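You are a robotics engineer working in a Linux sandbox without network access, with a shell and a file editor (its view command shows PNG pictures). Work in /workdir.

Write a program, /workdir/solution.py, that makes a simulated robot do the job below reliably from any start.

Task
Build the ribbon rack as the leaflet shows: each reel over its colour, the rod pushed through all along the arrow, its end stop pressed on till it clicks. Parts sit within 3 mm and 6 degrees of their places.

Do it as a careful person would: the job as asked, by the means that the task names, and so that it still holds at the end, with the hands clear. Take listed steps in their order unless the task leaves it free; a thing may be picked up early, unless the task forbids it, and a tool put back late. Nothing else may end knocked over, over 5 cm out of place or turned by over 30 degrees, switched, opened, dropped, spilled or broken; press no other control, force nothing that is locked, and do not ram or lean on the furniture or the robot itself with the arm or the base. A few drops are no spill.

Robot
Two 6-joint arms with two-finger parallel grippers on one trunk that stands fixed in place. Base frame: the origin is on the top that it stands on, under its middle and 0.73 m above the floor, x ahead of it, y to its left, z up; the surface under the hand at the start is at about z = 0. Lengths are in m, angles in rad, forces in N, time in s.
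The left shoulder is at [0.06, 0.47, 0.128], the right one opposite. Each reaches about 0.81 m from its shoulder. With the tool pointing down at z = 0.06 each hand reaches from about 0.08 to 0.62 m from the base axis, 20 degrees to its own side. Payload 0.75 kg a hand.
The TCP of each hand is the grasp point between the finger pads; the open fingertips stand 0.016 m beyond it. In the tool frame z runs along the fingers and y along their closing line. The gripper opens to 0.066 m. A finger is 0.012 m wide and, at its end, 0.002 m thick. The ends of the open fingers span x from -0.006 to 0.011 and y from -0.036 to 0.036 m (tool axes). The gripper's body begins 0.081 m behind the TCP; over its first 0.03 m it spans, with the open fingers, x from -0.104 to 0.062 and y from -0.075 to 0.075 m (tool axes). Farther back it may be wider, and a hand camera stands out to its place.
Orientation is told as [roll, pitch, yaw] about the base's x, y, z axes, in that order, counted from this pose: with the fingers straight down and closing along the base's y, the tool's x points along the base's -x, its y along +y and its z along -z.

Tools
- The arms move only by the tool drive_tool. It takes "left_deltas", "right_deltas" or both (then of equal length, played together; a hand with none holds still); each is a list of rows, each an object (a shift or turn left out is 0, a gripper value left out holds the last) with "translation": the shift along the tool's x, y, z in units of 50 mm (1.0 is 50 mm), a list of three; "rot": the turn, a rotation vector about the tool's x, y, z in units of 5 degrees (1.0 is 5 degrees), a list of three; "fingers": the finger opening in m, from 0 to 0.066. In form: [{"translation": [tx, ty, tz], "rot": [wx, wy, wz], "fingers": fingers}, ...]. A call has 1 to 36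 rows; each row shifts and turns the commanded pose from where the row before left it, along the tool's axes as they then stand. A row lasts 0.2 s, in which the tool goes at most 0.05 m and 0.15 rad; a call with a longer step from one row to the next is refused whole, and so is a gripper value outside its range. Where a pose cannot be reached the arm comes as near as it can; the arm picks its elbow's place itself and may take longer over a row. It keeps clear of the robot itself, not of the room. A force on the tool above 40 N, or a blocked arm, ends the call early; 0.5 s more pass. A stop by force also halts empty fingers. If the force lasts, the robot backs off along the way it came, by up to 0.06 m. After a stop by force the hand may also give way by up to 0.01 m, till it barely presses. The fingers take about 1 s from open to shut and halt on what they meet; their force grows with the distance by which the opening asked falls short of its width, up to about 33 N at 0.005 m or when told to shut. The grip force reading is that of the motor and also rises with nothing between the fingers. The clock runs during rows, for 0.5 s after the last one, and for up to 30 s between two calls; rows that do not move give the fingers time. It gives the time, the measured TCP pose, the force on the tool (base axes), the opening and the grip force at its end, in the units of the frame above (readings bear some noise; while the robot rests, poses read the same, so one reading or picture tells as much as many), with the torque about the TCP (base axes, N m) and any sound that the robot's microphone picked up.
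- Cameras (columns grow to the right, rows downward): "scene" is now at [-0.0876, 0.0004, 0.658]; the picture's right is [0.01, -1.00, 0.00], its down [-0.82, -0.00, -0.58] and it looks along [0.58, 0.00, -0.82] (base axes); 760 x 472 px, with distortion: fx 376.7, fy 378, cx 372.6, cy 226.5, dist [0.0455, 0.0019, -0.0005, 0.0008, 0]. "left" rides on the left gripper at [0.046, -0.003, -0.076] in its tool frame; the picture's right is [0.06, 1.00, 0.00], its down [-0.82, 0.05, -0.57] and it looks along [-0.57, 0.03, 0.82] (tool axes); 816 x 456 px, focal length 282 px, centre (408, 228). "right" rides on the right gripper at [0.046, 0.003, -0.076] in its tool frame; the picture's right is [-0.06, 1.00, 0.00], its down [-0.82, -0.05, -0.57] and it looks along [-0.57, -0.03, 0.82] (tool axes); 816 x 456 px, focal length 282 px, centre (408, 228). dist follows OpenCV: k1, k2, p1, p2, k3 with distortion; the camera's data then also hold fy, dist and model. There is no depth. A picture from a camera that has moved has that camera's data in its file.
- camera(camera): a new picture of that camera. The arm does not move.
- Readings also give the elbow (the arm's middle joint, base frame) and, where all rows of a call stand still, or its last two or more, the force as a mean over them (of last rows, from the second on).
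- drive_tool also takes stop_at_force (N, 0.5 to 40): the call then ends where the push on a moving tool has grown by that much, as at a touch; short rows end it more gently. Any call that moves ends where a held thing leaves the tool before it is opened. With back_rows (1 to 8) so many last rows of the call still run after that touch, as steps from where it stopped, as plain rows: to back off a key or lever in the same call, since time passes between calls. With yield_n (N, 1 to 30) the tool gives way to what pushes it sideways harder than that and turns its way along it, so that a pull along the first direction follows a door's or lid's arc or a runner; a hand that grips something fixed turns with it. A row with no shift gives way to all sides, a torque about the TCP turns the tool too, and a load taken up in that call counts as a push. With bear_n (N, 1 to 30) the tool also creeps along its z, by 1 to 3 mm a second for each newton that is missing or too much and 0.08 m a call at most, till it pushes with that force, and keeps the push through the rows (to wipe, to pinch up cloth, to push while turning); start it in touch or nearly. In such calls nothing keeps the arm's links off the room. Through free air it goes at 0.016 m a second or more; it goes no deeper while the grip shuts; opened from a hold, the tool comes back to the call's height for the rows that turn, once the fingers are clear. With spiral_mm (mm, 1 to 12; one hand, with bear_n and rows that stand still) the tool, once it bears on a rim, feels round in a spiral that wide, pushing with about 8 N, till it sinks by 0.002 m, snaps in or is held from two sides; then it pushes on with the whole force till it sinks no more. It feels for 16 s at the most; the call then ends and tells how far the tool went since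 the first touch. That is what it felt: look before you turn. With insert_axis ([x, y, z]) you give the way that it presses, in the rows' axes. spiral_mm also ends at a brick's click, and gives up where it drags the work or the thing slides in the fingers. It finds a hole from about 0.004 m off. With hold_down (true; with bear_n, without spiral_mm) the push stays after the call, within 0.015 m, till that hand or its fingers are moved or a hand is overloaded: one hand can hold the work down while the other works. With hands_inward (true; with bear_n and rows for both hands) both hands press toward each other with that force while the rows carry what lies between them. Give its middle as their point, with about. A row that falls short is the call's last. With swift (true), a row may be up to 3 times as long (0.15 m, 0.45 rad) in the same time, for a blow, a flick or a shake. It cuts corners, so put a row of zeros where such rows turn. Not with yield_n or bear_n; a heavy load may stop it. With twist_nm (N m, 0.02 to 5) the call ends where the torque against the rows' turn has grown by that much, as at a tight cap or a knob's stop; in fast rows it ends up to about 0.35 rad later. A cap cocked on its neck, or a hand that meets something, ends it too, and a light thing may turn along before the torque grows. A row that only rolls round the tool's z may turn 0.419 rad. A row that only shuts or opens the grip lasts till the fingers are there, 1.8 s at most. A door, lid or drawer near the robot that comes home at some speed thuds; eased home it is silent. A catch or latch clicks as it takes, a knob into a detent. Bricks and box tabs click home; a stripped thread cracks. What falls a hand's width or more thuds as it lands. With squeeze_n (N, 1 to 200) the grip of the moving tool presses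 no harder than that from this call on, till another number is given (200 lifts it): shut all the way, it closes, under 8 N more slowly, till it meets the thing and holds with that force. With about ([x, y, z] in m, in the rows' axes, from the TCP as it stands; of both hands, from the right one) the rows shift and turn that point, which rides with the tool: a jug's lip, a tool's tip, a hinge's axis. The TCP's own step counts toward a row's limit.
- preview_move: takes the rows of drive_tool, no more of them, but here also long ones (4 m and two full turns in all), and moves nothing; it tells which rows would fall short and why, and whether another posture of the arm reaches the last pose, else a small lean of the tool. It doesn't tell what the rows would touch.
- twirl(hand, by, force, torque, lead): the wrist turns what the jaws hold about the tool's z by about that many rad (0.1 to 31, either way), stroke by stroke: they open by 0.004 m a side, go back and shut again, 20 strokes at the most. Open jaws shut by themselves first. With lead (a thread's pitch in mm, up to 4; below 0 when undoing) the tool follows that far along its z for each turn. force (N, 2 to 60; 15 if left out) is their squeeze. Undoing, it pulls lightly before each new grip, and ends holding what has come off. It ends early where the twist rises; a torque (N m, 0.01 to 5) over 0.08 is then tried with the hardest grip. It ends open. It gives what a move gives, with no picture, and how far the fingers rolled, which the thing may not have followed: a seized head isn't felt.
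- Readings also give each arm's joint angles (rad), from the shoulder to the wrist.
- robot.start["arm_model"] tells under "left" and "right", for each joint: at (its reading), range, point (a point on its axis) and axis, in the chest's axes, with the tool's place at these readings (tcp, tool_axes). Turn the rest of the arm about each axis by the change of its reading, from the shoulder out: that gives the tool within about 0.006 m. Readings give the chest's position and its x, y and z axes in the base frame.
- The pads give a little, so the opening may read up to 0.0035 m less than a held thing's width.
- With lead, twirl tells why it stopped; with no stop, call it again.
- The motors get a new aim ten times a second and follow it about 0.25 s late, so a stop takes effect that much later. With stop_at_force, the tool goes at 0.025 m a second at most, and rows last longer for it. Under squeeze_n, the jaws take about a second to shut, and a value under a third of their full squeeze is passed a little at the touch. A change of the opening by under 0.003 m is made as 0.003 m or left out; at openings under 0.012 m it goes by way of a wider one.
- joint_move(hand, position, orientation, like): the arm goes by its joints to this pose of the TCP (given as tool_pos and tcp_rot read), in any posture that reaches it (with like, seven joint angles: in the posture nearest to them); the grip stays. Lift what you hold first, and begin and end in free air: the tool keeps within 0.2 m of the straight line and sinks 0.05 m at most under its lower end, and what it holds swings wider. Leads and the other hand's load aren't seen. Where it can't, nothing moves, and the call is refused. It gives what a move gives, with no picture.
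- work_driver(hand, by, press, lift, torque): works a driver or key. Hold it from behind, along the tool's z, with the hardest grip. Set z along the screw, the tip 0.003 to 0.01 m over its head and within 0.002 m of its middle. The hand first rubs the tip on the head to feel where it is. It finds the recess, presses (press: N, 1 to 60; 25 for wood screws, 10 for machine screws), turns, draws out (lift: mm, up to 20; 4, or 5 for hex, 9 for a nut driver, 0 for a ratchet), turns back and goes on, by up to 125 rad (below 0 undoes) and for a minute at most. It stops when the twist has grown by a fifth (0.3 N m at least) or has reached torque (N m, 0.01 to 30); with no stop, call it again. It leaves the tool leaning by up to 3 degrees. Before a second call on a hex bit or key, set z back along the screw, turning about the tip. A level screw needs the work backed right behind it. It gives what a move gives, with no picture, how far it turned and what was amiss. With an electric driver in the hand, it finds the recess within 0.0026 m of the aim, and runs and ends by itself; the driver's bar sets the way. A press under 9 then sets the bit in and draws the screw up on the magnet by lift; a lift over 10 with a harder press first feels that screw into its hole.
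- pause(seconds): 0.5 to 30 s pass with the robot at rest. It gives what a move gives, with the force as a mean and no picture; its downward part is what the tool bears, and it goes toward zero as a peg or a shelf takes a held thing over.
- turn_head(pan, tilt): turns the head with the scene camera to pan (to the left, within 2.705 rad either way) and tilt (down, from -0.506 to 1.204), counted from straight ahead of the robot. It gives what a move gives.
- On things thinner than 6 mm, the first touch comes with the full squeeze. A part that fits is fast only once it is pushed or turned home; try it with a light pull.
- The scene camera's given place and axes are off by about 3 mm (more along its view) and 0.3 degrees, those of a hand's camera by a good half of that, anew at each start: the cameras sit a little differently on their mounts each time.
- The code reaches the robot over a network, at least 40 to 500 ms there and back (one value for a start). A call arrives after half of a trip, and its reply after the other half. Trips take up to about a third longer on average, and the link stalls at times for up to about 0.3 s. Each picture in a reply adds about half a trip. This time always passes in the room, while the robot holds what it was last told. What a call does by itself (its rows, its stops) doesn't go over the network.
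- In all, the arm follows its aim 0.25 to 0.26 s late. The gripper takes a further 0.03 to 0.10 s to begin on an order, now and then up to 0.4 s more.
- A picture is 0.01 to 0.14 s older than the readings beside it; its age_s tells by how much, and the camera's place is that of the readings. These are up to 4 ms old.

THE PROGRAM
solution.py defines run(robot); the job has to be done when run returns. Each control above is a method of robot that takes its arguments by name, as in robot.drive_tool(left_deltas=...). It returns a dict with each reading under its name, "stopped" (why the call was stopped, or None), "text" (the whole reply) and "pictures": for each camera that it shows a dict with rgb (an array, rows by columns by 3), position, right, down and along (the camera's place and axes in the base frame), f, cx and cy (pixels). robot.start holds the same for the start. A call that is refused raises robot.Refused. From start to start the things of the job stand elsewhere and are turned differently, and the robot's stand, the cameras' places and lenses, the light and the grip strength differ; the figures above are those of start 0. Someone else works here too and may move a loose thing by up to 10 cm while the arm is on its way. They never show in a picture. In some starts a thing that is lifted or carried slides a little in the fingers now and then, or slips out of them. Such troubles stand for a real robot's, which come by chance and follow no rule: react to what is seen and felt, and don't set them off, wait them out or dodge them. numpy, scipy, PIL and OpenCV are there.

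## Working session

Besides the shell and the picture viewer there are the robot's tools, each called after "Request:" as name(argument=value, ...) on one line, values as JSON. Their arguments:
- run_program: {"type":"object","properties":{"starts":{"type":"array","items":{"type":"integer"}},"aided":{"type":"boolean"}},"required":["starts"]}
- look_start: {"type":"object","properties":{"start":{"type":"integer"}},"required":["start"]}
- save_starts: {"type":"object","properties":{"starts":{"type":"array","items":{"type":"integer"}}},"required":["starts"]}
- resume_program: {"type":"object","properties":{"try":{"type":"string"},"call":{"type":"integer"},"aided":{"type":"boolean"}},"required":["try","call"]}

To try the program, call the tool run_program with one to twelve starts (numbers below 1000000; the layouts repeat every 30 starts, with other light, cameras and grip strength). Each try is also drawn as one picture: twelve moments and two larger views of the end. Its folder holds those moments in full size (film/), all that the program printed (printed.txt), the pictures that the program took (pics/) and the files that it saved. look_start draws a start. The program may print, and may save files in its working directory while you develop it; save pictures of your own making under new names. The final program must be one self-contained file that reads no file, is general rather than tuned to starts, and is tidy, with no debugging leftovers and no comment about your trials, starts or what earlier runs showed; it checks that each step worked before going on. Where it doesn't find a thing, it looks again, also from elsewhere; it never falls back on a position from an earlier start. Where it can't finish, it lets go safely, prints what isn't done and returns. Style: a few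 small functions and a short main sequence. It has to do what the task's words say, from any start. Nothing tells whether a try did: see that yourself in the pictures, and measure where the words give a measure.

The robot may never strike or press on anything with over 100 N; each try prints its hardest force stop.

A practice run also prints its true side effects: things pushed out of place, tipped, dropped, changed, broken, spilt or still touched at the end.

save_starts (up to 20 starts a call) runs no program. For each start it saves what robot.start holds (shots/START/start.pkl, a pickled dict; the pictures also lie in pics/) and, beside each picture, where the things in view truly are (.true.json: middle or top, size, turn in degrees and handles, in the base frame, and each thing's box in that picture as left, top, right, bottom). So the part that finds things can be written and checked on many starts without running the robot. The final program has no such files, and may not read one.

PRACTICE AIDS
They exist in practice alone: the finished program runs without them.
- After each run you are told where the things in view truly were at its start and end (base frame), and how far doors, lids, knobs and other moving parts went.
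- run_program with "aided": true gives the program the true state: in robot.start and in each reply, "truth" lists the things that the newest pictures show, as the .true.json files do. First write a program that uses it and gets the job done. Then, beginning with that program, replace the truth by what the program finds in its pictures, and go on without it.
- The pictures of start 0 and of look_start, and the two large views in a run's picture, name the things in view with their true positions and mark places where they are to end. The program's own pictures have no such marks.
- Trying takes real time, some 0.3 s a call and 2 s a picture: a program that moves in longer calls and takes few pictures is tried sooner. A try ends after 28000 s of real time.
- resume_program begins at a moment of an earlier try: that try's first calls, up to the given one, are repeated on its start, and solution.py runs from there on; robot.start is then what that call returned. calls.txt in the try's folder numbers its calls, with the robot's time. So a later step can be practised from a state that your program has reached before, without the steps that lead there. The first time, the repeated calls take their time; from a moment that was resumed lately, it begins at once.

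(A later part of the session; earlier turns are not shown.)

```bash
cd /workdir; ls; wc -l src/*.py dev.py solution.py full.py; cat src/00_head.py src/10_shapes.py src/20_models.py
```

```text
__pycache__
bundle.py
dev.py
full.py
mont.py
pics
runs
shots
solution.py
src
src_old
src_v3
start0
t1.py
t10.py
t11.py
t12.py
t13.py
t14.py
t15.py
t16.py
t17.py
t18.py
t2.py
t20.py
t21.py
t22.py
t23.py
t24.py
t3.py
t4.py
t5.py
t6.py
t7.py
t8.py
t9.py
v
xlib.py
zoom.py
   61 src/00_head.py
   81 src/10_shapes.py
   69 src/20_models.py
  213 src/30_vision.py
  130 src/40_arm.py
  140 src/50_hand.py
  126 src/60_handling.py
   77 src/70_steps.py
  118 src/75_rod.py
  116 dev.py
   35 solution.py
   14 full.py
 1180 total
"""Builds the ribbon rack: dividers, reels, rod, end stop, guide bar and scale.

Every thing has a small model of convex solids whose outline is fitted to the pictures.
The hands are steered by what their own cameras see of the held part and of its place.
Lengths are in metres, angles in degrees, and poses are 4 x 4 matrices.
"""
from collections import namedtuple

import cv2
import numpy as np
from scipy.spatial.transform import Rotation

MM = 0.001


# ---------------------------------------------------------------- poses

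def shift(x=0.0, y=0.0, z=0.0):
    pose = np.eye(4)
    pose[:3, 3] = x, y, z
    return pose


def turn(x=0.0, y=0.0, z=0.0):
    pose = np.eye(4)
    pose[:3, :3] = cv2.Rodrigues(np.radians([x, y, z]))[0]
    return pose


def from_twist(twist):
    return shift(*twist[:3]) @ turn(*twist[3:])


def to_twist(pose):
    return np.r_[pose[:3, 3], Rotation.from_matrix(pose[:3, :3]).as_rotvec(degrees=True)]


def in_metres(twist):
    """A twist given in mm and degrees."""
    return np.multiply(twist, (MM, MM, MM, 1, 1, 1))


def step(x=0.0, y=0.0, z=0.0):
    """A shift given in mm."""
    return shift(x * MM, y * MM, z * MM)


def between(a, b):
    """Shift and turn from pose a to pose b, in the axes of a."""
    return to_twist(inv(a) @ b)


def apply(pose, points):
    return np.asarray(points) @ pose[:3, :3].T + pose[:3, 3]


def heading(pose):
    return np.degrees(np.arctan2(pose[1, 0], pose[0, 0]))


inv, norm = np.linalg.inv, np.linalg.norm


# ---------------------------------------------------------------- shapes

class Shape:
    """Convex solids, each given in mm as (first end polygon, second end polygon, colour)."""

    def __init__(self, solids):
        normals, offsets, ends, faces, owners, starts = [], [], [], [], [], []
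        for index, (a, b, _) in enumerate(solids):
            a, b = np.array(a) * MM, np.array(b) * MM
            a2, b2, first, count = np.roll(a, -1, 0), np.roll(b, -1, 0), len(normals), len(a)
            normal = np.vstack([np.cross(b2 - a, b - a2), np.cross(a, a2).sum(0), np.cross(b, b2).sum(0)])
            normal /= norm(normal, axis=1, keepdims=True)
            on_face = np.vstack([a, a[0], b[0]])
            normal *= np.sign(((on_face - (a + b).mean(0) / 2) * normal).sum(1))[:, None]
            starts.append(first)
            normals += list(normal)
            offsets += list((normal * on_face).sum(1))
            for i in range(count):
                ends += [(a[i], b[i]), (a[i], a2[i]), (b[i], b2[i])]
                faces += [(first + i, first + other) for other in ((i - 1) % count, count, count + 1)]
                owners += [index] * 3
        self.normals, self.offsets, self.starts = np.float32(normals), np.float32(offsets), starts
        self.ends, self.faces, self.owners = np.array(ends), np.array(faces), np.array(owners)
        self.colours = np.array([solid[2] for solid in solids], float)
        self.corners = self.ends[:, 0]
        self.radius = norm(self.ends, axis=2).max()

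    def silhouette(self, eye):
        facing = self.normals @ eye > self.offsets
        rim = facing[self.faces[:, 0]] != facing[self.faces[:, 1]]
        return self.ends[rim], self.owners[rim]

    def distance(self, points):
        """About how far the nearest of these points is from the shape."""
        return np.maximum.reduceat(points @ self.normals.T - self.offsets, self.starts, axis=1).min()

    def cast(self, eye, rays):
        """Depth of the first solid on each ray, its index and the index of its face."""
        depth, (solid, face) = np.full(len(rays), np.inf), np.zeros((2, len(rays)), int)
        near = norm(np.cross(rays, eye), axis=1) < self.radius * norm(rays, axis=1)
        slope = np.float32(rays[near]) @ self.normals.T + np.float32(1e-12)
        cut = np.float32(self.offsets - self.normals @ eye) / slope
        enter = np.maximum.reduceat(np.where(slope < 0, cut, -np.inf), self.starts, axis=1)
        leave = np.minimum.reduceat(np.where(slope > 0, cut, np.inf), self.starts, axis=1)
        enter[(enter >= leave) | (enter < 0)] = np.inf
        depth[near], solid[near] = enter.min(1), enter.argmin(1)
        face[near] = abs(cut - depth[near, None]).argmin(1)
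        return depth, solid, face


def prism(axis, low, high, polygon, colour, upper=None):
    ends = (polygon, low), (polygon if upper is None else upper, high)
    return (*(np.insert(np.array(p, float), axis, at, axis=1) for p, at in ends), colour)


def box(x, y, z, colour):
    return prism(2, *z, [(x[0], y[0]), (x[1], y[0]), (x[1], y[1]), (x[0], y[1])], colour)


def disc(axis, low, high, radius, colour, at=(0, 0), upper=None, sides=20):
    angles = np.arange(sides) * 2 * np.pi / sides
    ring = np.c_[np.cos(angles), np.sin(angles)] * (1 + 3.3 / sides ** 2)
    return prism(axis, low, high, ring * radius + at, colour, ring * (upper or radius) + at)


def spots(half, radius, colour, at=(0, 0), sides=20):
    """Round marks on the two faces of a part that is twice so thick along x."""
    return [disc(0, *around(side * half, 0.02), radius, colour, at, sides=sides) for side in (-1, 1)]


def around(middle, half):
    return middle - half, middle + half


class Body:
    """A shape at a pose, and the body that it rests on (itself, where that is the table)."""

    def __init__(self, name, shape, pose, on=None):
        self.name, self.shape, self.pose, self.on = name, shape, pose, on or self


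# ---------------------------------------------------------------- the things, in mm and RGB

TABLE, WALNUT, HOLLOW, BEECH = (115, 145, 120), (122, 86, 70), (36, 24, 18), (205, 165, 120)
WHITE, BRASS, STEEL, GREY, BLACK = (205, 198, 192), (205, 160, 60), (205, 207, 212), (130, 130, 138), (48, 48, 50)
RIBBONS = {'purple': (140, 85, 160), 'blue': (70, 100, 170), 'green': (75, 140, 88),
           'yellow': (230, 185, 60), 'red': (190, 58, 62)}
UNKNOWN = (np.nan,) * 3

DECK, ROW, PITCH, GROOVE, PEGS = 22, 18, 40, -48, ((-115, -28), (115, -28))
AXLE = DECK + 34.7
SLOTS = [PITCH * (i - 2.5) for i in range(6)]
CRADLES = {colour: PITCH * (2 - i) for i, colour in enumerate(RIBBONS)}


def base_shape():
    """x runs along the base to the arrow's end, y from the scale's groove to the reels."""
    face = DECK - 1, DECK + 0.02
    solids = [box((-139.5, 139.5), (-57.8, 57.8), (DECK - 16, DECK), WALNUT), box((-102.2, 102.2), around(GROOVE, 1.85), face, HOLLOW),
              box((125.6, 138), around(ROW, 4.9), face, WHITE),
              prism(2, *face, [(125.6, ROW - 12), (125.6, ROW + 12), (110.2, ROW)], WHITE)]
    solids += [box(around(x, 6.2), around(ROW, 23.3), face, HOLLOW) for x in SLOTS]
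    solids += [box(around(x, 11.9), around(ROW + side, 2.9), (DECK, DECK + 5.7), RIBBONS[colour])
               for colour, x in CRADLES.items() for side in (-19, 19)]
    for at in PEGS:
        solids += [disc(2, DECK, DECK + 4, 6.4, BRASS, at, sides=12), disc(2, DECK, DECK + 17, 2.75, BRASS, at, sides=8),
                   disc(2, DECK + 17, DECK + 20.3, 2.75, BRASS, at, upper=1.5, sides=8)]
    return Shape(solids)


def divider_shape():
    corner = [(9 + 14 * np.cos(a), 47 + 14 * np.sin(a)) for a in np.linspace(0, np.pi / 2, 5)]
    return Shape([prism(0, -6, 6, [(-23, 0), (23, 0)] + corner + [(-y, z) for y, z in corner[::-1]], BEECH),
                  *spots(6, 5.7, (90, 68, 52), (0, 47), sides=12)])


def reel_shape(colour):
    return Shape([disc(0, -12, -10.4, 29, WHITE, sides=32), disc(0, 10.4, 12, 29, WHITE, sides=32),
                  disc(0, -11, 11, 26.8, colour, sides=32), *spots(12, 22, colour), *spots(12.02, 13, WHITE)])


def finger_shape(side, tip, root, back, colour):
    """A tapering finger; tip and root are given as (least x, greatest x, thickness, z)."""
    ends = [[(x0, -back * side), (x1, -back * side), (x1, y * side), (x0, y * side)] for x0, x1, y, _ in (tip, root)]
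    return prism(2, tip[3], root[3], ends[0], colour, ends[1])


BASE, DIVIDER = base_shape(), divider_shape()
REELS = {name: reel_shape(colour) for name, colour in RIBBONS.items()}
ROD = Shape([disc(0, -125.5, -103.5, 10.8, BLACK), disc(0, -103.5, 118, 4.9, STEEL, sides=16),
             disc(0, 118, 125.5, 4.9, STEEL, upper=1.8, sides=16)])
STOP = Shape([disc(0, -11, 9, 10.8, BLACK), disc(0, 9, 11, 10.8, BLACK, upper=8.5), disc(0, -11.02, -10.9, 5.2, (5, 5, 5))])
BAR = Shape([box((-125, 125), (-7, 7), (0, 10), BEECH)] + [disc(2, 9.9, 10.02, 3.5, HOLLOW, (x, 0), sides=12) for x, _ in PEGS])
SCALE = Shape([box((-101.6, 101.6), (-1.45, 1.45), (0, 30), (225, 180, 70))])
DIVIDER_TRAY = Shape([box((-130, 130), (-32.2, 32.2), (0, 12.5), GREY)])
REEL_TRAY = Shape([box((-135, 135), (-30, 30), (0, 4.5), GREY)])
ROD_TRAY = Shape([box((-125, 126), (-66, 18), (0, 4.5), (150, 148, 155))])
SCALE_TRAY = Shape([box((-60, 60), (-16, 16), (0, 12), GREY)])
FINGERTIPS = {side: Shape([finger_shape(side, (-1.85, 8, 1.85, 15.7), (-7.9, 17, 11, -20.3), 0, BLACK)]) for side in (-1, 1)}
FINGER_ROOTS = {side: Shape([finger_shape(side, (-10, 19, 13, -18), (-14, 27, 19, -45), 1, UNKNOWN),
                             box((-14, 32), (-side, 24 * side), (-64, -45), UNKNOWN)]) for side in (-1, 1)}
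FINGER_MASKS = {side: Shape([finger_shape(side, (-3, 9.2, 2.8, 17), (-9.5, 18.5, 12.5, -20), 0.6, UNKNOWN)]) for side in (-1, 1)}
FINGER_POINTS = np.array([(np.interp(-z, (-15.7, 20, 45), xs), y * np.interp(-z, (-15.7, 20, 45), (1.85, 11, 19)), z)
                          for z in np.arange(15.7, -60, -5) for xs in ((-1.85, -8, -14), (3, 4, 6), (8, 17, 27)) for y in (0, 1)])


def finger_bodies(tool, opening, kinds=(FINGER_MASKS, FINGER_ROOTS)):
    return [Body('finger', shapes[side], tool @ shift(y=side * opening / 2)) for shapes in kinds for side in (-1, 1)]
```

```bash
cd /workdir; cat src/30_vision.py src/40_arm.py
```

```text
# ---------------------------------------------------------------- fitting outlines to pictures

SHADE = 0.45


def tone(rgb):
    """Log brightness and log chroma: their steps do not depend on exposure or colour cast."""
    r, g, b = np.moveaxis(np.log(rgb + 10.0), -1, 0)
    return np.stack([(r + g + b) * 0.15, r - g, (r + g) * 0.4 - b * 0.8], -1)


class View:
    """A picture without lens distortion, and the pose of its camera."""

    def __init__(self, picture):
        rgb, self.f = picture['rgb'], picture['f']
        self.centre = np.array([picture['cx'], picture['cy']]) - 0.5
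        if 'dist' in picture:
            lens, plain = (np.array([[self.f, 0, self.centre[0]], [0, fy, self.centre[1]], [0, 0, 1]])
                           for fy in (picture['fy'], self.f))
            rgb = cv2.undistort(rgb, lens, np.array(picture['dist']), None, plain)
        self.rgb = cv2.GaussianBlur(np.float32(rgb), (0, 0), 0.7)
        self.size = np.array(rgb.shape[1::-1])
        self.pose = shift(*picture['position'])
        axes = np.c_[picture['right'], picture['down'], picture['along']]
        self.pose[:3, :3] = Rotation.from_matrix(axes).as_matrix()
        self.slopes = None

    def project(self, points):
        local = apply(inv(self.pose), points)
        return self.centre + self.f * local[..., :2] / np.maximum(local[..., 2:], 0.005), local[..., 2]

    def rays(self, pixels):
        return np.c_[(pixels - self.centre) / self.f, np.ones(len(pixels))] @ self.pose[:3, :3].T

    def on_level(self, pixels, height):
        rays, eye = self.rays(pixels), self.pose[:3, 3]
        return eye + rays * ((height - eye[2]) / np.minimum(rays[:, 2:], -1e-3))

    def sample(self, pixels):
        return cv2.remap(self.rgb, np.float32(pixels), None, cv2.INTER_LINEAR, borderMode=cv2.BORDER_REPLICATE)

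    def cast(self, bodies, pixels):
        """Depth, body index, solid index, colour and how much darker it may look, as the models give them at these pixels."""
        rays, count = self.rays(pixels), len(pixels)
        depth, body, solid = np.full(count, np.inf), np.full(count, -1), np.zeros(count, int)
        colour, shade = np.tile(np.array(TABLE, float), (count, 1)), np.zeros(count)
        for index, b in enumerate(bodies):
            d, s, face = b.shape.cast(apply(inv(b.pose), self.pose[:3, 3]), rays @ b.pose[:3, :3])
            hit = d < depth
            depth[hit], body[hit], solid[hit], colour[hit] = d[hit], index, s[hit], b.shape.colours[s[hit]]
            shade[hit] = SHADE * (1 - np.maximum(b.shape.normals[face[hit]] @ b.pose[2, :3], 0))
        return depth, body, solid, colour, shade


class Outline:
    """Points on the visible outlines of some bodies, with the step in tone that each should show."""

    def __init__(self, view, bodies, others, spacing):
        ends, owners = [], []
        for index, b in enumerate(bodies):
            e, s = b.shape.silhouette(apply(inv(b.pose), view.pose[:3, 3]))
            ends.append(apply(b.pose, e))
            owners.append(np.c_[np.full(len(s), index), s])
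        ends, owners = np.vstack(ends), np.vstack(owners)
        pixels, depth = view.project(ends)
        depth = np.maximum(depth, 0.02)
        run = pixels[:, 1] - pixels[:, 0]
        length = np.minimum(norm(run, axis=1), 2000) + 1e-6
        total = np.cumsum(length)
        along = np.arange(spacing / 2, total[-1], spacing)
        edge = np.searchsorted(total, along)
        part = 1 - (total[edge] - along) / length[edge]
        part = part * depth[edge, 0] / (part * depth[edge, 0] + (1 - part) * depth[edge, 1])
        points = ends[edge, 0] + part[:, None] * (ends[edge, 1] - ends[edge, 0])
        pixels, depth = view.project(points)
        keep = (depth > 0.02) & (pixels > 3).all(1) & (pixels < view.size - 4).all(1)
        points, pixels, depth, edge = points[keep], pixels[keep], depth[keep], edge[keep]
        run = view.project(points + 1e-3 * (ends[edge, 1] - ends[edge, 0]))[0] - pixels
        normals = np.c_[run[:, 1], -run[:, 0]] / (norm(run, axis=1, keepdims=True) + 1e-12)
        sides = [view.cast(bodies + others, pixels + side * normals) for side in (-1.0, 1.0)]
        own = [(body == owners[edge, 0]) & (solid == owners[edge, 1]) for _, body, solid, *_ in sides]
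        behind = np.where(own[0], sides[1][0], sides[0][0]) > depth - 2 * MM
        steps = tone(sides[1][3]) - tone(sides[0][3])
        keep = (own[0] != own[1]) & behind & (norm(steps, axis=1) > 0.1)
        self.points, self.normals, self.steps = points[keep], normals[keep], steps[keep]
        self.leeway = np.c_[-sides[1][4], sides[0][4]][keep]

    def likeness(self, seen):
        """Size of each step seen (points along the last axis but one), of the step wanted, and how alike they are."""
        wanted = np.broadcast_to(np.float32(self.steps), seen.shape).copy()
        wanted[..., 0] = np.clip(seen[..., 0], *(self.steps[:, :1] + self.leeway).T)
        size, least = (np.sqrt(np.einsum('...i,...i', a, a)) + 1e-6 for a in (seen, wanted))
        return size, np.maximum(least, 0.2), np.maximum(np.einsum('...i,...i', seen, wanted) / size / least, 0)

    def responses(self, view, reach):
        """How well each place along each point's normal looks like its edge."""
        offsets = np.arange(-reach - 2, reach + 3)
        across = view.project(self.points)[0][:, None] + offsets[:, None] * self.normals[:, None]
        tangents = (self.normals[:, ::-1] * (1.3, -1.3))[:, None]
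        rgb = sum(view.sample(across + k * tangents) for k in (-1, 0, 1)) / 3
        tones = tone(rgb)
        size, wanted, likeness = self.likeness((tones[:, 4:] - tones[:, :-4]).swapaxes(0, 1))
        strength = (np.minimum(size / np.minimum(0.5 * wanted, 0.3), 1) * likeness ** 1.5).T
        slope = norm(rgb[:, 3:-1] - rgb[:, 1:-3], axis=2)
        before, here, after = slope[:, :-2], slope[:, 1:-1], slope[:, 2:]
        peak = (here >= before) & (here > after)
        fraction = 0.5 * (before - after) / np.minimum(before - 2 * here + after, -1e-6)
        return offsets[3:-3] + np.clip(fraction, -0.5, 0.5), strength[:, 1:-1] * peak

    def matches(self, view, within=1.3):
        """For each point, from 0 to 1, how clearly its edge lies where the model has it."""
        if not len(self.points):
            return np.zeros(0)
        offsets, strength = self.responses(view, 4)
        return (strength * (abs(offsets) < within)).max(1)


def pixel_rates(view, points, pivot):
    """Motion of the points' pixels for each unit of a twist about the pivot."""
    rates = []
    for axis, unit in enumerate([1e-5] * 3 + [0.01] * 3):
        motion = pivot @ from_twist(np.eye(6)[axis] * unit) @ inv(pivot)
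        rates.append((view.project(apply(motion, points))[0] - view.project(points)[0]) / unit)
    return np.stack(rates, -1)


def move_bodies(bodies, pivot, twist):
    motion = pivot @ from_twist(twist) @ inv(pivot)
    for b in bodies:
        b.pose = motion @ b.pose
    return motion


def refine(view, bodies, others, pivot, slack, reaches, twist=None, spacing=4):
    """Moves the bodies as one onto their edges in the picture; returns the twist about the pivot."""
    twist = np.zeros(6) if twist is None else twist
    prior = 1 / np.square(slack)
    for reach in reaches:
        outline = Outline(view, bodies, others, spacing)
        if len(outline.points) < 8:
            break
        offsets, strength = outline.responses(view, int(2 * reach) + 2)
        rates = np.einsum('ni,nij->nj', outline.normals, pixel_rates(view, outline.points, pivot @ from_twist(twist)))
        step, rows = np.zeros(6), np.arange(len(rates))
        for width in np.geomspace(reach, max(reach / 3, 0.6), 5):
            miss = offsets - (rates @ step)[:, None]
            weight = strength ** 2 / (1 + (miss / width) ** 2) ** 2
            best = weight.argmax(1)
            weighted = rates.T * weight[rows, best] / (0.5 + width ** 2)
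            step = np.linalg.solve(weighted @ rates + np.diag(prior), weighted @ offsets[rows, best] - prior * twist)
        move_bodies(bodies, pivot @ from_twist(twist), step)
        twist = to_twist(from_twist(twist) @ from_twist(step))
    return twist


def coarse_scores(view, outline, pivot, twists):
    """How well the outline lies on the picture's edges after each of many twists."""
    if view.slopes is None:
        tones = np.float32(tone(cv2.GaussianBlur(view.rgb, (0, 0), 1.6)))
        view.slopes = [cv2.Sobel(tones, cv2.CV_32F, dx, 1 - dx, scale=0.55) for dx in (1, 0)]
    local = apply(inv(pivot), outline.points)
    turned = np.einsum('kij,nj->kni', Rotation.from_rotvec(twists[:, 3:], degrees=True).as_matrix(), local)
    pixels = np.float32(view.project(apply(pivot, turned + twists[:, None, :3]))[0])
    slope = sum(cv2.remap(s, pixels, None, cv2.INTER_LINEAR) * np.float32(n)[:, None]
                for s, n in zip(view.slopes, outline.normals.T))
    size, wanted, likeness = outline.likeness(slope)
    return (np.minimum(size * likeness / np.minimum(0.5 * wanted, 0.3), 1) * likeness ** 2).mean(1)


def agreement(view, bodies, others):
    """Share of the bodies' outline that the picture bears out, and the number of points that it rests on."""
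    matches = Outline(view, bodies, others, 3).matches(view)
    return (matches.mean() if len(matches) > 7 else 0.0), len(matches)


def fit(view, bodies, others, pivot, slack, wide=True):
    """Fits the bodies within about twice the slack (three shifts, three turns about the pivot)."""
    slack, poses, seeds = np.array(slack, float), [b.pose for b in bodies], [np.zeros(6)]
    if wide:
        seeds += likely_twists(view, bodies, others, pivot, slack)
    results = []
    for seed in seeds:
        move_bodies(bodies, pivot, seed)
        twist = refine(view, bodies, others, pivot, slack, (5, 3, 1.5), seed)
        share, count = agreement(view, bodies, others)
        results.append((share * (1 - 0.01 * np.sum(np.square(twist / slack))), share, count, twist))
        for b, pose in zip(bodies, poses):
            b.pose = pose
    _, share, count, twist = max(results, key=lambda result: result[0])
    move_bodies(bodies, pivot, twist)
    return share, count, twist


def likely_twists(view, bodies, others, pivot, slack, wanted=3):
    """Starting points for a fit, from a random search that narrows round its best finds."""
    outline, random = Outline(view, bodies, others, 4), np.random.default_rng(0)
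    if len(outline.points) < 8:
        return []
    pick = random.permutation(len(outline.points))[:160]
    vars(outline).update({name: values[pick] for name, values in vars(outline).items()})
    twists = random.normal(size=(3000, 6)) * slack
    for spread in (0.3, 0.15, 0.08, 0):
        scores = coarse_scores(view, outline, pivot, twists) - 0.002 * np.square(twists / slack).sum(1)
        best = twists[np.argsort(-scores)[:40]]
        twists = np.vstack([best, np.repeat(best, 25, 0) + random.normal(size=(1000, 6)) * slack * spread])
    rates, found = pixel_rates(view, outline.points, pivot), []
    for twist in best:
        if all(norm(rates @ (twist - other), axis=1).mean() > 5 for other in found):
            found.append(twist)
    return found[:wanted]


# ---------------------------------------------------------------- the arms

DOWN = turn(y=180)
JOINT_LIMITS = np.array([(-170, 170), (-88, 78), (-99, 163), (-170, 170), (12, 123), (-171, 171)])
PLAY = np.array([(0.35, 0.5, 0.9, 0.35, 0.45, 0.4), (0, 2.5, 0.3, 0, 0, 0)])  # degrees, and more for each metre of reach
SAG = np.array([(0, -0.4, 0.5, 0, 0, 0), (0, 2.9, -0.3, 0, 0, 0)])
HAND_CORNERS = np.array([(x, y, -60) for x in (-20, 20) for y in (-52, 52)] + [(-63, 0, -160)]) * MM
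RUN_UP = np.array([0.3, 0.8, 0.5, 0.5, 0.5, 0.5])


class Trouble(Exception):
    """A step did not work out."""


class Arm:
    """One arm as its motors read it: kinematics, the pose last commanded (aim) and the lag of its joints."""

    def __init__(self, robot, side):
        self.robot, self.side, self.sign = robot, side, 1 if side == 'left' else -1
        model = robot.start['arm_model'][side]
        points = np.array([model['point'][i] for i in (1, 3, 5)] + [model['tcp']])
        self.shoulder = points[0] + robot.start['chest position']
        self.links = norm(np.diff(points, axis=0), axis=1)
        self.take(robot.start)
        self.aim, self.goal, self.sag = self.reading, self.reading, np.zeros(6)

    def take(self, reply):
        self.reply, self.opening = reply, reply[self.side + '_gripper_width']
        self.force = np.array(reply[self.side + '_contact_force'])
        self.reading = shift(*reply[self.side + '_tool_pos'])
        self.reading[:3, :3] = Rotation.from_euler('xyz', reply[self.side + '_tcp_rot']).as_matrix() @ DOWN[:3, :3]

    @property
    def joints(self):
        return self.inverse(self.reading)

    def forward(self, q):
        upper, fore, hand = self.links
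        return (shift(*self.shoulder) @ turn(z=q[0]) @ turn(y=q[1]) @ shift(z=upper) @ turn(y=q[2]) @ shift(z=fore)
                @ turn(z=q[3]) @ turn(y=q[4]) @ turn(z=q[5]) @ shift(z=hand))

    def inverse(self, pose):
        upper, fore, hand = self.links
        x, y, z = wrist = pose[:3, 3] - hand * pose[:3, 2] - self.shoulder
        elbow = np.arccos(np.clip((wrist @ wrist - upper ** 2 - fore ** 2) / (2 * upper * fore), -1, 1))
        lean = np.arctan2(np.hypot(x, y), z) - np.arctan2(fore * np.sin(elbow), upper + fore * np.cos(elbow))
        q = np.degrees([np.arctan2(y, x), lean, elbow])
        rest = (turn(z=q[0]) @ turn(y=q[1] + q[2])).T @ pose
        angles = np.arctan2(rest[1, 2], rest[0, 2]), np.arccos(min(rest[2, 2], 1)), np.arctan2(rest[2, 1], -rest[2, 0])
        return np.concatenate([q, np.degrees(angles)])

    def room(self, pose):
        """Degrees left to the nearest end of a joint, or steps of 2 mm to the full stretch; below zero is out of reach."""
        q, wrist = self.inverse(pose), pose[:3, 3] - self.links[2] * pose[:3, 2] - self.shoulder
        stretch = (0.993 * self.links[:2].sum() - norm(wrist)) / (2 * MM)
        return min((q - JOINT_LIMITS[:, 0]).min(), (JOINT_LIMITS[:, 1] - q).min(), stretch)

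    def clearance(self, pose):
        """Steps of 2 mm between the hand and the foot of its arm or the trunk."""
        corners = apply(pose, HAND_CORNERS)
        to_foot = norm(corners[:, :2] - self.shoulder[:2], axis=1) - 0.15 + 0.32 * corners[:, 2]
        return min(to_foot.min(), norm(corners[:, :2], axis=1).min() - 0.08) / (2 * MM)

    def reaches(self, pose):
        """Asks the robot whether it can come down to this pose, and go a little nearer to its shoulder."""
        inward = (self.shoulder - pose[:3, 3]) * (1, 1, 0)
        line = self.line(self.aim, step(z=100) @ pose, 1)
        aims = [line[len(line) // 2], line[-1], shift(*4 * MM * inward / norm(inward)) @ pose]
        return 'fall short' not in self.robot.preview_move(**{self.side + '_deltas': self.rows(aims)})['text']

    def rows(self, aims):
        steps = [between(a, b) for a, b in zip([self.aim] + aims, aims)]
        return [{'translation': (s[:3] / 0.05).tolist(), 'rot': (s[3:] / 5).tolist()} for s in steps]

    def play_out(self, aims, **options):
        """Commands these poses, one a row."""
        for first in range(0, len(aims), 36):
            part = aims[first:first + 36]
            self.take(self.robot.drive_tool(**{self.side + '_deltas': self.rows(part)}, **options))
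            self.aim = part[-1]
            if self.reply['stopped'] or 'out of reach' in self.reply['text']:
                self.aim = self.goal = self.reading
                note(self.reply['text'][:300])  # dev
                raise Trouble(f"the {self.side} arm was stopped: {self.reply['stopped'] or 'out of reach'}")

    def line(self, start, goal, pace):
        """Poses on a straight line; the tool turns the way round that the joints allow."""
        first, last = self.inverse(start), self.inverse(goal)
        swing = max(norm(between(start, goal)[3:]), abs(last[5] - first[5]) + abs(last[0] - first[0]))
        count = int(max(norm(goal[:3, 3] - start[:3, 3]) / pace, swing / 5.5)) + 1
        poses = []
        for part in np.arange(1, count + 1) / count:
            pose = self.forward(first + part * (last - first))
            pose[:3, 3] = start[:3, 3] + part * (goal[:3, 3] - start[:3, 3])
            poses.append(pose)
        return poses

    def joint_path(self, poses, pace):
        line = poses[:1]
        for goal in poses[1:]:
            if self.room(goal) < -2:
                raise Trouble(f'the {self.side} arm cannot reach {goal[:3, 3].round(3)}')
            line += self.line(line[-1], goal, pace)
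        return np.array([self.inverse(pose) for pose in line])

    def follow(self, path, **options):
        """Leads the joints along a path, each aimed ahead by its sag and by the play that friction gives it."""
        lag, aims = path[0] - self.inverse(self.aim), []
        for before, q in zip(path, path[1:]):
            most = np.minimum(8 * abs(q - before), 1)
            reach = 1, norm(self.forward(q)[:2, 3] - self.shoulder[:2])
            lag += np.clip(self.sag + reach @ (SAG - np.sign(q - before) * PLAY / 2) - lag, -most, most)
            aims.append(self.forward(q - lag))
        self.goal = self.forward(path[-1])
        self.play_out(aims, **options)

    def run_up(self, goal, onward, gain):
        """Backs off, comes to the goal with each joint moving the way that leads onward, and learns from the miss."""
        q, now = self.inverse(goal), self.joints
        back = q - np.where(self.inverse(onward) > q, RUN_UP, -RUN_UP)
        steps = int(abs(back - now).max() / 0.8) + 2
        self.follow(np.vstack([np.linspace(now, back, steps + 1), np.linspace(back, q, 7)]))
        self.sag += gain * np.clip(self.joints - q, -0.6, 0.6)

    def grip(self, opening, **options):
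        """Sets the fingers' opening in mm."""
        if opening == 0 or abs(opening * MM - self.opening) > 2 * MM:
            self.take(self.robot.drive_tool(**{self.side + '_deltas': [{'fingers': min(opening, 66) * MM}]}, **options))
```

```bash
cd /workdir; cat src/50_hand.py src/60_handling.py
```

```text
# ---------------------------------------------------------------- the hands, steered by their cameras

FIRST_LOOK, NEXT_LOOK = (8, 8, 7, 3, 3, 3), (1.5, 1.5, 1.5, 0.7, 0.7, 0.7)
CLEAR = 0.105


class Lost(Trouble):
    """A thing is not where it was thought to be."""


class Hand(Arm):
    """An arm that knows from its pictures how far its tool truly lies from where it is read."""

    def __init__(self, robot, side, world):
        self.world, self.mate, self.load, self.hold = world, None, None, None
        self.offset, self.skew = np.zeros(3), np.eye(3)
        super().__init__(robot, side)
        self.mount = inv(self.reading) @ View(robot.start['pictures'][side]).pose
        self.eye = self.mount

    @property
    def pose(self):
        pose = shift(*self.reading[:3, 3] + self.offset)
        pose[:3, :3] = self.skew @ self.reading[:3, :3]
        return pose

    @pose.setter
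    def pose(self, pose):
        self.offset, self.skew = pose[:3, 3] - self.reading[:3, 3], pose[:3, :3] @ self.reading[:3, :3].T

    def take(self, reply):
        super().take(reply)
        if self.load:
            self.load.pose = self.pose @ self.hold

    def as_read(self, pose):
        read = shift(*pose[:3, 3] - self.offset)
        read[:3, :3] = self.skew.T @ pose[:3, :3]
        return read

    def carrying(self, pose):
        """Where the tool has to be for its load to have this pose."""
        return pose @ inv(self.hold)

    def raised(self, pose):
        """This tool pose, lifted till fingers and load pass over all things."""
        lowest = pose[2, 3] - 20 * MM
        if self.load:
            lowest = min(lowest, apply(pose @ self.hold, self.load.shape.corners)[:, 2].min())
        return shift(z=max(CLEAR - lowest, 0)) @ pose

    def move(self, *goals, pace=0.025):
        self.follow(self.joint_path([self.reading] + [self.as_read(goal) for goal in goals], pace))

    def fly(self, goal):
        self.move(self.raised(self.pose), self.raised(goal), goal, pace=0.03)
        self.sag *= 0.5

    def feel(self, *goals, pace=0.002, **options):
        """Goes on from the last goal where it may touch something."""
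        self.follow(self.joint_path([self.goal] + [self.as_read(goal) for goal in goals], pace), **options)

    def sink(self, goal, pace=0.002):
        """Goes down to a goal, and aims up to 6 mm lower where the hand stays above it. Returns that allowance."""
        extra = 0
        for _ in range(3):
            self.feel(shift(z=-extra) @ goal, pace=pace)
            short = self.pose[2, 3] - goal[2, 3]
            if short < 1.2 * MM or extra > 5 * MM:
                break
            extra = min(extra + short, 6 * MM)
        return shift(z=-extra)

    def settle(self, goal, onward, within, about=np.eye(4), tries=8):
        """Comes to the goal again and again till a frame on the tool misses by less than given (mm, degrees)."""
        for attempt in range(tries):
            self.run_up(self.as_read(goal), self.as_read(onward), 0.7 / (1 + attempt / 4))
            miss = between(goal @ about, self.pose @ about)
            note('   settle', attempt, miss)  # dev
            if (abs(miss) < in_metres(within) * (1 + attempt / 8)).all():
                return

    def park(self):
        self.fly(shift(0.3, 0.4 * self.sign, 0.26) @ DOWN)

    def picture(self):
        view = View(self.robot.camera(camera=self.side)['pictures'][self.side])
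        self.reading = view.pose @ inv(self.mount)
        return self.place_view(view)

    def place_view(self, view):
        view.pose = self.pose @ self.eye
        if self.load:
            self.load.pose = self.pose @ self.hold
        return view

    def clutter(self, bodies):
        """What may hide these bodies or lie behind them."""
        middle = self.pose[:3, 3]
        near = [b for b in self.world if b not in bodies and norm(b.pose[:3, 3] - middle) < 0.25 + b.shape.radius]
        return near + finger_bodies(self.pose, self.opening) + finger_bodies(self.mate.pose, self.mate.opening)

    def calibrate(self):
        """Finds from the open fingertips how the camera sits on the hand."""
        view = self.picture()
        tips, roots = (finger_bodies(self.pose, self.opening, [kind]) for kind in (FINGERTIPS, FINGER_ROOTS))
        share, _, twist = fit(view, tips, roots, view.pose, in_metres((2, 2, 2, 0.2, 0.2, 0.2)))
        note('calibrate', share, twist)  # dev
        if share > 0.4:
            self.eye = self.eye @ inv(from_twist(twist))

    def sight(self, support, slack=NEXT_LOOK):
        """Takes a picture and corrects the tool's pose by a support and the things on it."""
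        view, bodies = self.picture(), [b for b in self.world if b.on is support]
        for slack in dict.fromkeys((slack, FIRST_LOOK)):
            copies = [Body(b.name, b.shape, b.pose) for b in bodies]
            share, count, twist = fit(view, copies, self.clutter(bodies), self.pose, in_metres(slack), wide=slack[0] > 2)
            note('  sight', self.side, support.name, share, count, twist)  # dev
            if share > 0.3 and count > 40:
                self.pose = self.pose @ inv(from_twist(twist))
                return self.place_view(view)
        shot(self, view, 'lost')  # dev
        raise Lost(f'the {support.name} is not where it was')

    def measure(self, view, body, slack, least=0.3):
        """Corrects the pose of a body and of what rests on it. The slack counts in its axes; a load turns about the fingers."""
        before = body.pose
        pivot = before @ shift(*inv(self.hold)[:3, 3]) if body is self.load else before
        share, count, twist = fit(view, [body], self.clutter([body]), pivot, in_metres(slack), wide=max(slack) > 2)
        note('  measure', self.side, body.name, share, count, twist)  # dev
        if share < least:
            body.pose = before
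        for b in self.world:
            if b.on is body and b is not body:
                b.pose = body.pose @ inv(before) @ b.pose
        if body is self.load:
            self.hold = inv(self.pose) @ body.pose
        return share >= least


# ---------------------------------------------------------------- picking and placing

FLIPS = np.eye(4), turn(z=180)
BETWEEN_PADS = 1, 0, 1, 0, 1, 0
ENOUGH_ROOM = 16


def lean(pitch):
    """A tool that closes along y and points down and, by the pitch, along x; its camera is on the side of -x."""
    return turn(y=-pitch) @ DOWN


Way = namedtuple('Way', 'cost grip width taken_as put_as')


def worth(hand, way):
    """The least room that a way of moving a part leaves the arm, less the way's own cost."""
    poses = [hand.as_read(shift(z=z) @ pose @ way.grip) for pose in (way.taken_as, way.put_as) for z in (0, 0.095)]
    return min(*map(hand.room, poses), *map(hand.clearance, poses), ENOUGH_ROOM) - way.cost


def crowding(hand, part, way):
    """A cost for fingers that come within 3 mm of the table or of other things."""
    points = np.vstack([(FINGER_POINTS + (0, way.width / 2 + 5, 0)) * (1, side, 1) for side in (-1, 1)]) * MM
    gaps = [3 * MM]
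    for tool in (way.taken_as @ way.grip, way.put_as @ way.grip):
        near = [b for b in hand.world if b is not part and norm(b.pose[:3, 3] - tool[:3, 3]) < b.shape.radius + 0.08]
        gaps += [apply(tool, points)[:, 2].min()] + [b.shape.distance(apply(inv(b.pose) @ tool, points)) for b in near]
    return 3 * (3 - min(gaps) / MM)


def best_way(hand, part, ways):
    for way in sorted(ways, key=lambda way: crowding(hand, part, way) - worth(hand, way))[:20]:
        hand.grip(way.width + 16)
        if all(hand.reaches(hand.as_read(pose @ way.grip)) for pose in (way.taken_as, way.put_as)):
            note(' WAY', hand.side, worth(hand, way), way.cost, crowding(hand, part, way), way.width, hand.inverse(way.taken_as @ way.grip).round().tolist(), hand.inverse(way.put_as @ way.grip).round().tolist())  # dev
            return way
        note(' refused', worth(hand, way))  # dev
    raise Trouble(f'the {hand.side} arm finds no way to reach the {part.name} and its place')


def backed(tool, distance):
    """This tool pose, drawn back (mm) as steeply as it can go without moving along its closing line."""
    way = np.array([0, 0, 1]) - tool[2, 1] * tool[:3, 1]
    return step(*way * distance / norm(way)) @ tool


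def grasp(hand, part, way, clear, slack=(1, 1, 0.3, 1, 1, 1), gap=10):
    """Comes down on a part from so far (mm) above its grip and shuts the fingers on it."""
    part.pose, grip, width = way.taken_as, way.grip, way.width
    hand.grip(width + 24)
    hand.fly(step(z=25 + 30 * abs((part.pose @ grip)[2, 1])) @ backed(part.pose @ grip, clear))
    hand.sight(part.on, FIRST_LOOK)
    hand.move(backed(part.pose @ grip, clear + 5))
    view = hand.sight(part.on)
    if not hand.measure(view, part, slack):
        shot(hand, view, 'missing')  # dev
        raise Lost(f'the {part.name} is not where it was')
    shot(hand, view, 'pick')  # dev
    goal = part.pose @ grip
    hand.grip(width + gap)
    hand.settle(backed(goal, clear), goal, (2, 1.5, 3, 1, 1, 1), tries=4)
    hand.sink(goal, pace=0.005)
    note('  at part', between(part.pose, hand.pose @ inv(grip)))  # dev
    hand.grip(0)
    if not -4 < hand.opening / MM - width < 0.8:
        raise Lost(f'the {part.name} was not gripped')
    hand.load, hand.hold, part.on = part, from_twist(between(hand.pose, goal) * BETWEEN_PADS) @ inv(grip), None
    note('  hold', hand.opening * 1000, between(inv(grip), hand.hold))  # dev


def pick(hand, part, way, clear, **options):
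    grasp(hand, part, way, clear, **options)
    hand.feel(step(z=15) @ hand.pose, pace=0.004)
    hand.move(hand.raised(hand.pose))


def let_go(hand, support, opening):
    part, hand.load = hand.load, None
    hand.grip(opening)
    part.on = support
    hand.feel(backed(hand.pose, 12), pace=0.003)
    hand.move(backed(hand.pose, 30))


def tilted(seat, corner, offset, tilt):
    """A pose off the seat by a shift (mm), and turned about a corner of the part."""
    return seat @ step(*np.add(corner, offset)) @ turn(*tilt) @ inv(step(*corner))


def insert(hand, base, seat, path, within, slip, short):
    """Leads the load along a path into its seat, again and again till it stops no more than so short (mm) of its end."""
    part = hand.load
    hand.fly(hand.carrying(step(z=25) @ path[0]))
    hand.measure(hand.sight(base, FIRST_LOOK), part, slip)
    for attempt in range(6):
        hand.move(hand.carrying(step(z=4) @ path[0]), pace=0.008)
        view = hand.sight(base)
        hand.measure(view, part, slip)
        shot(hand, view, 'above')  # dev
        hand.settle(hand.carrying(path[0]), hand.carrying(path[1]), within, hand.hold)
        lower = hand.sink(hand.carrying(path[1]))
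        if path[2:]:
            hand.feel(*[lower @ hand.carrying(pose) for pose in path[2:]])
        view = hand.sight(base)
        hand.measure(view, part, slip)
        shot(hand, view, 'in')  # dev
        note(' INSERT', part.name, attempt, between(seat, part.pose), hand.force)  # dev
        if part.pose[2, 3] < path[-1][2, 3] + short * MM:
            return
        hand.feel(step(z=15) @ hand.pose, pace=0.004)
    raise Trouble(f'the {part.name} does not go in')


def check_seated(hand, part, seat, slack):
    part.pose, support, part.on = seat, part.on, None
    view = hand.sight(support)
    seen, part.on = hand.measure(view, part, slack), support
    miss = between(seat, part.pose)
    note(' SEATED', part.name, seen, miss)  # dev
    shot(hand, view, 'seated')  # dev
    if not seen or norm(miss[:3]) > 3 * MM or norm(miss[3:]) > 5:
        raise Lost(f'the {part.name} does not sit right')
    part.pose = seat
```

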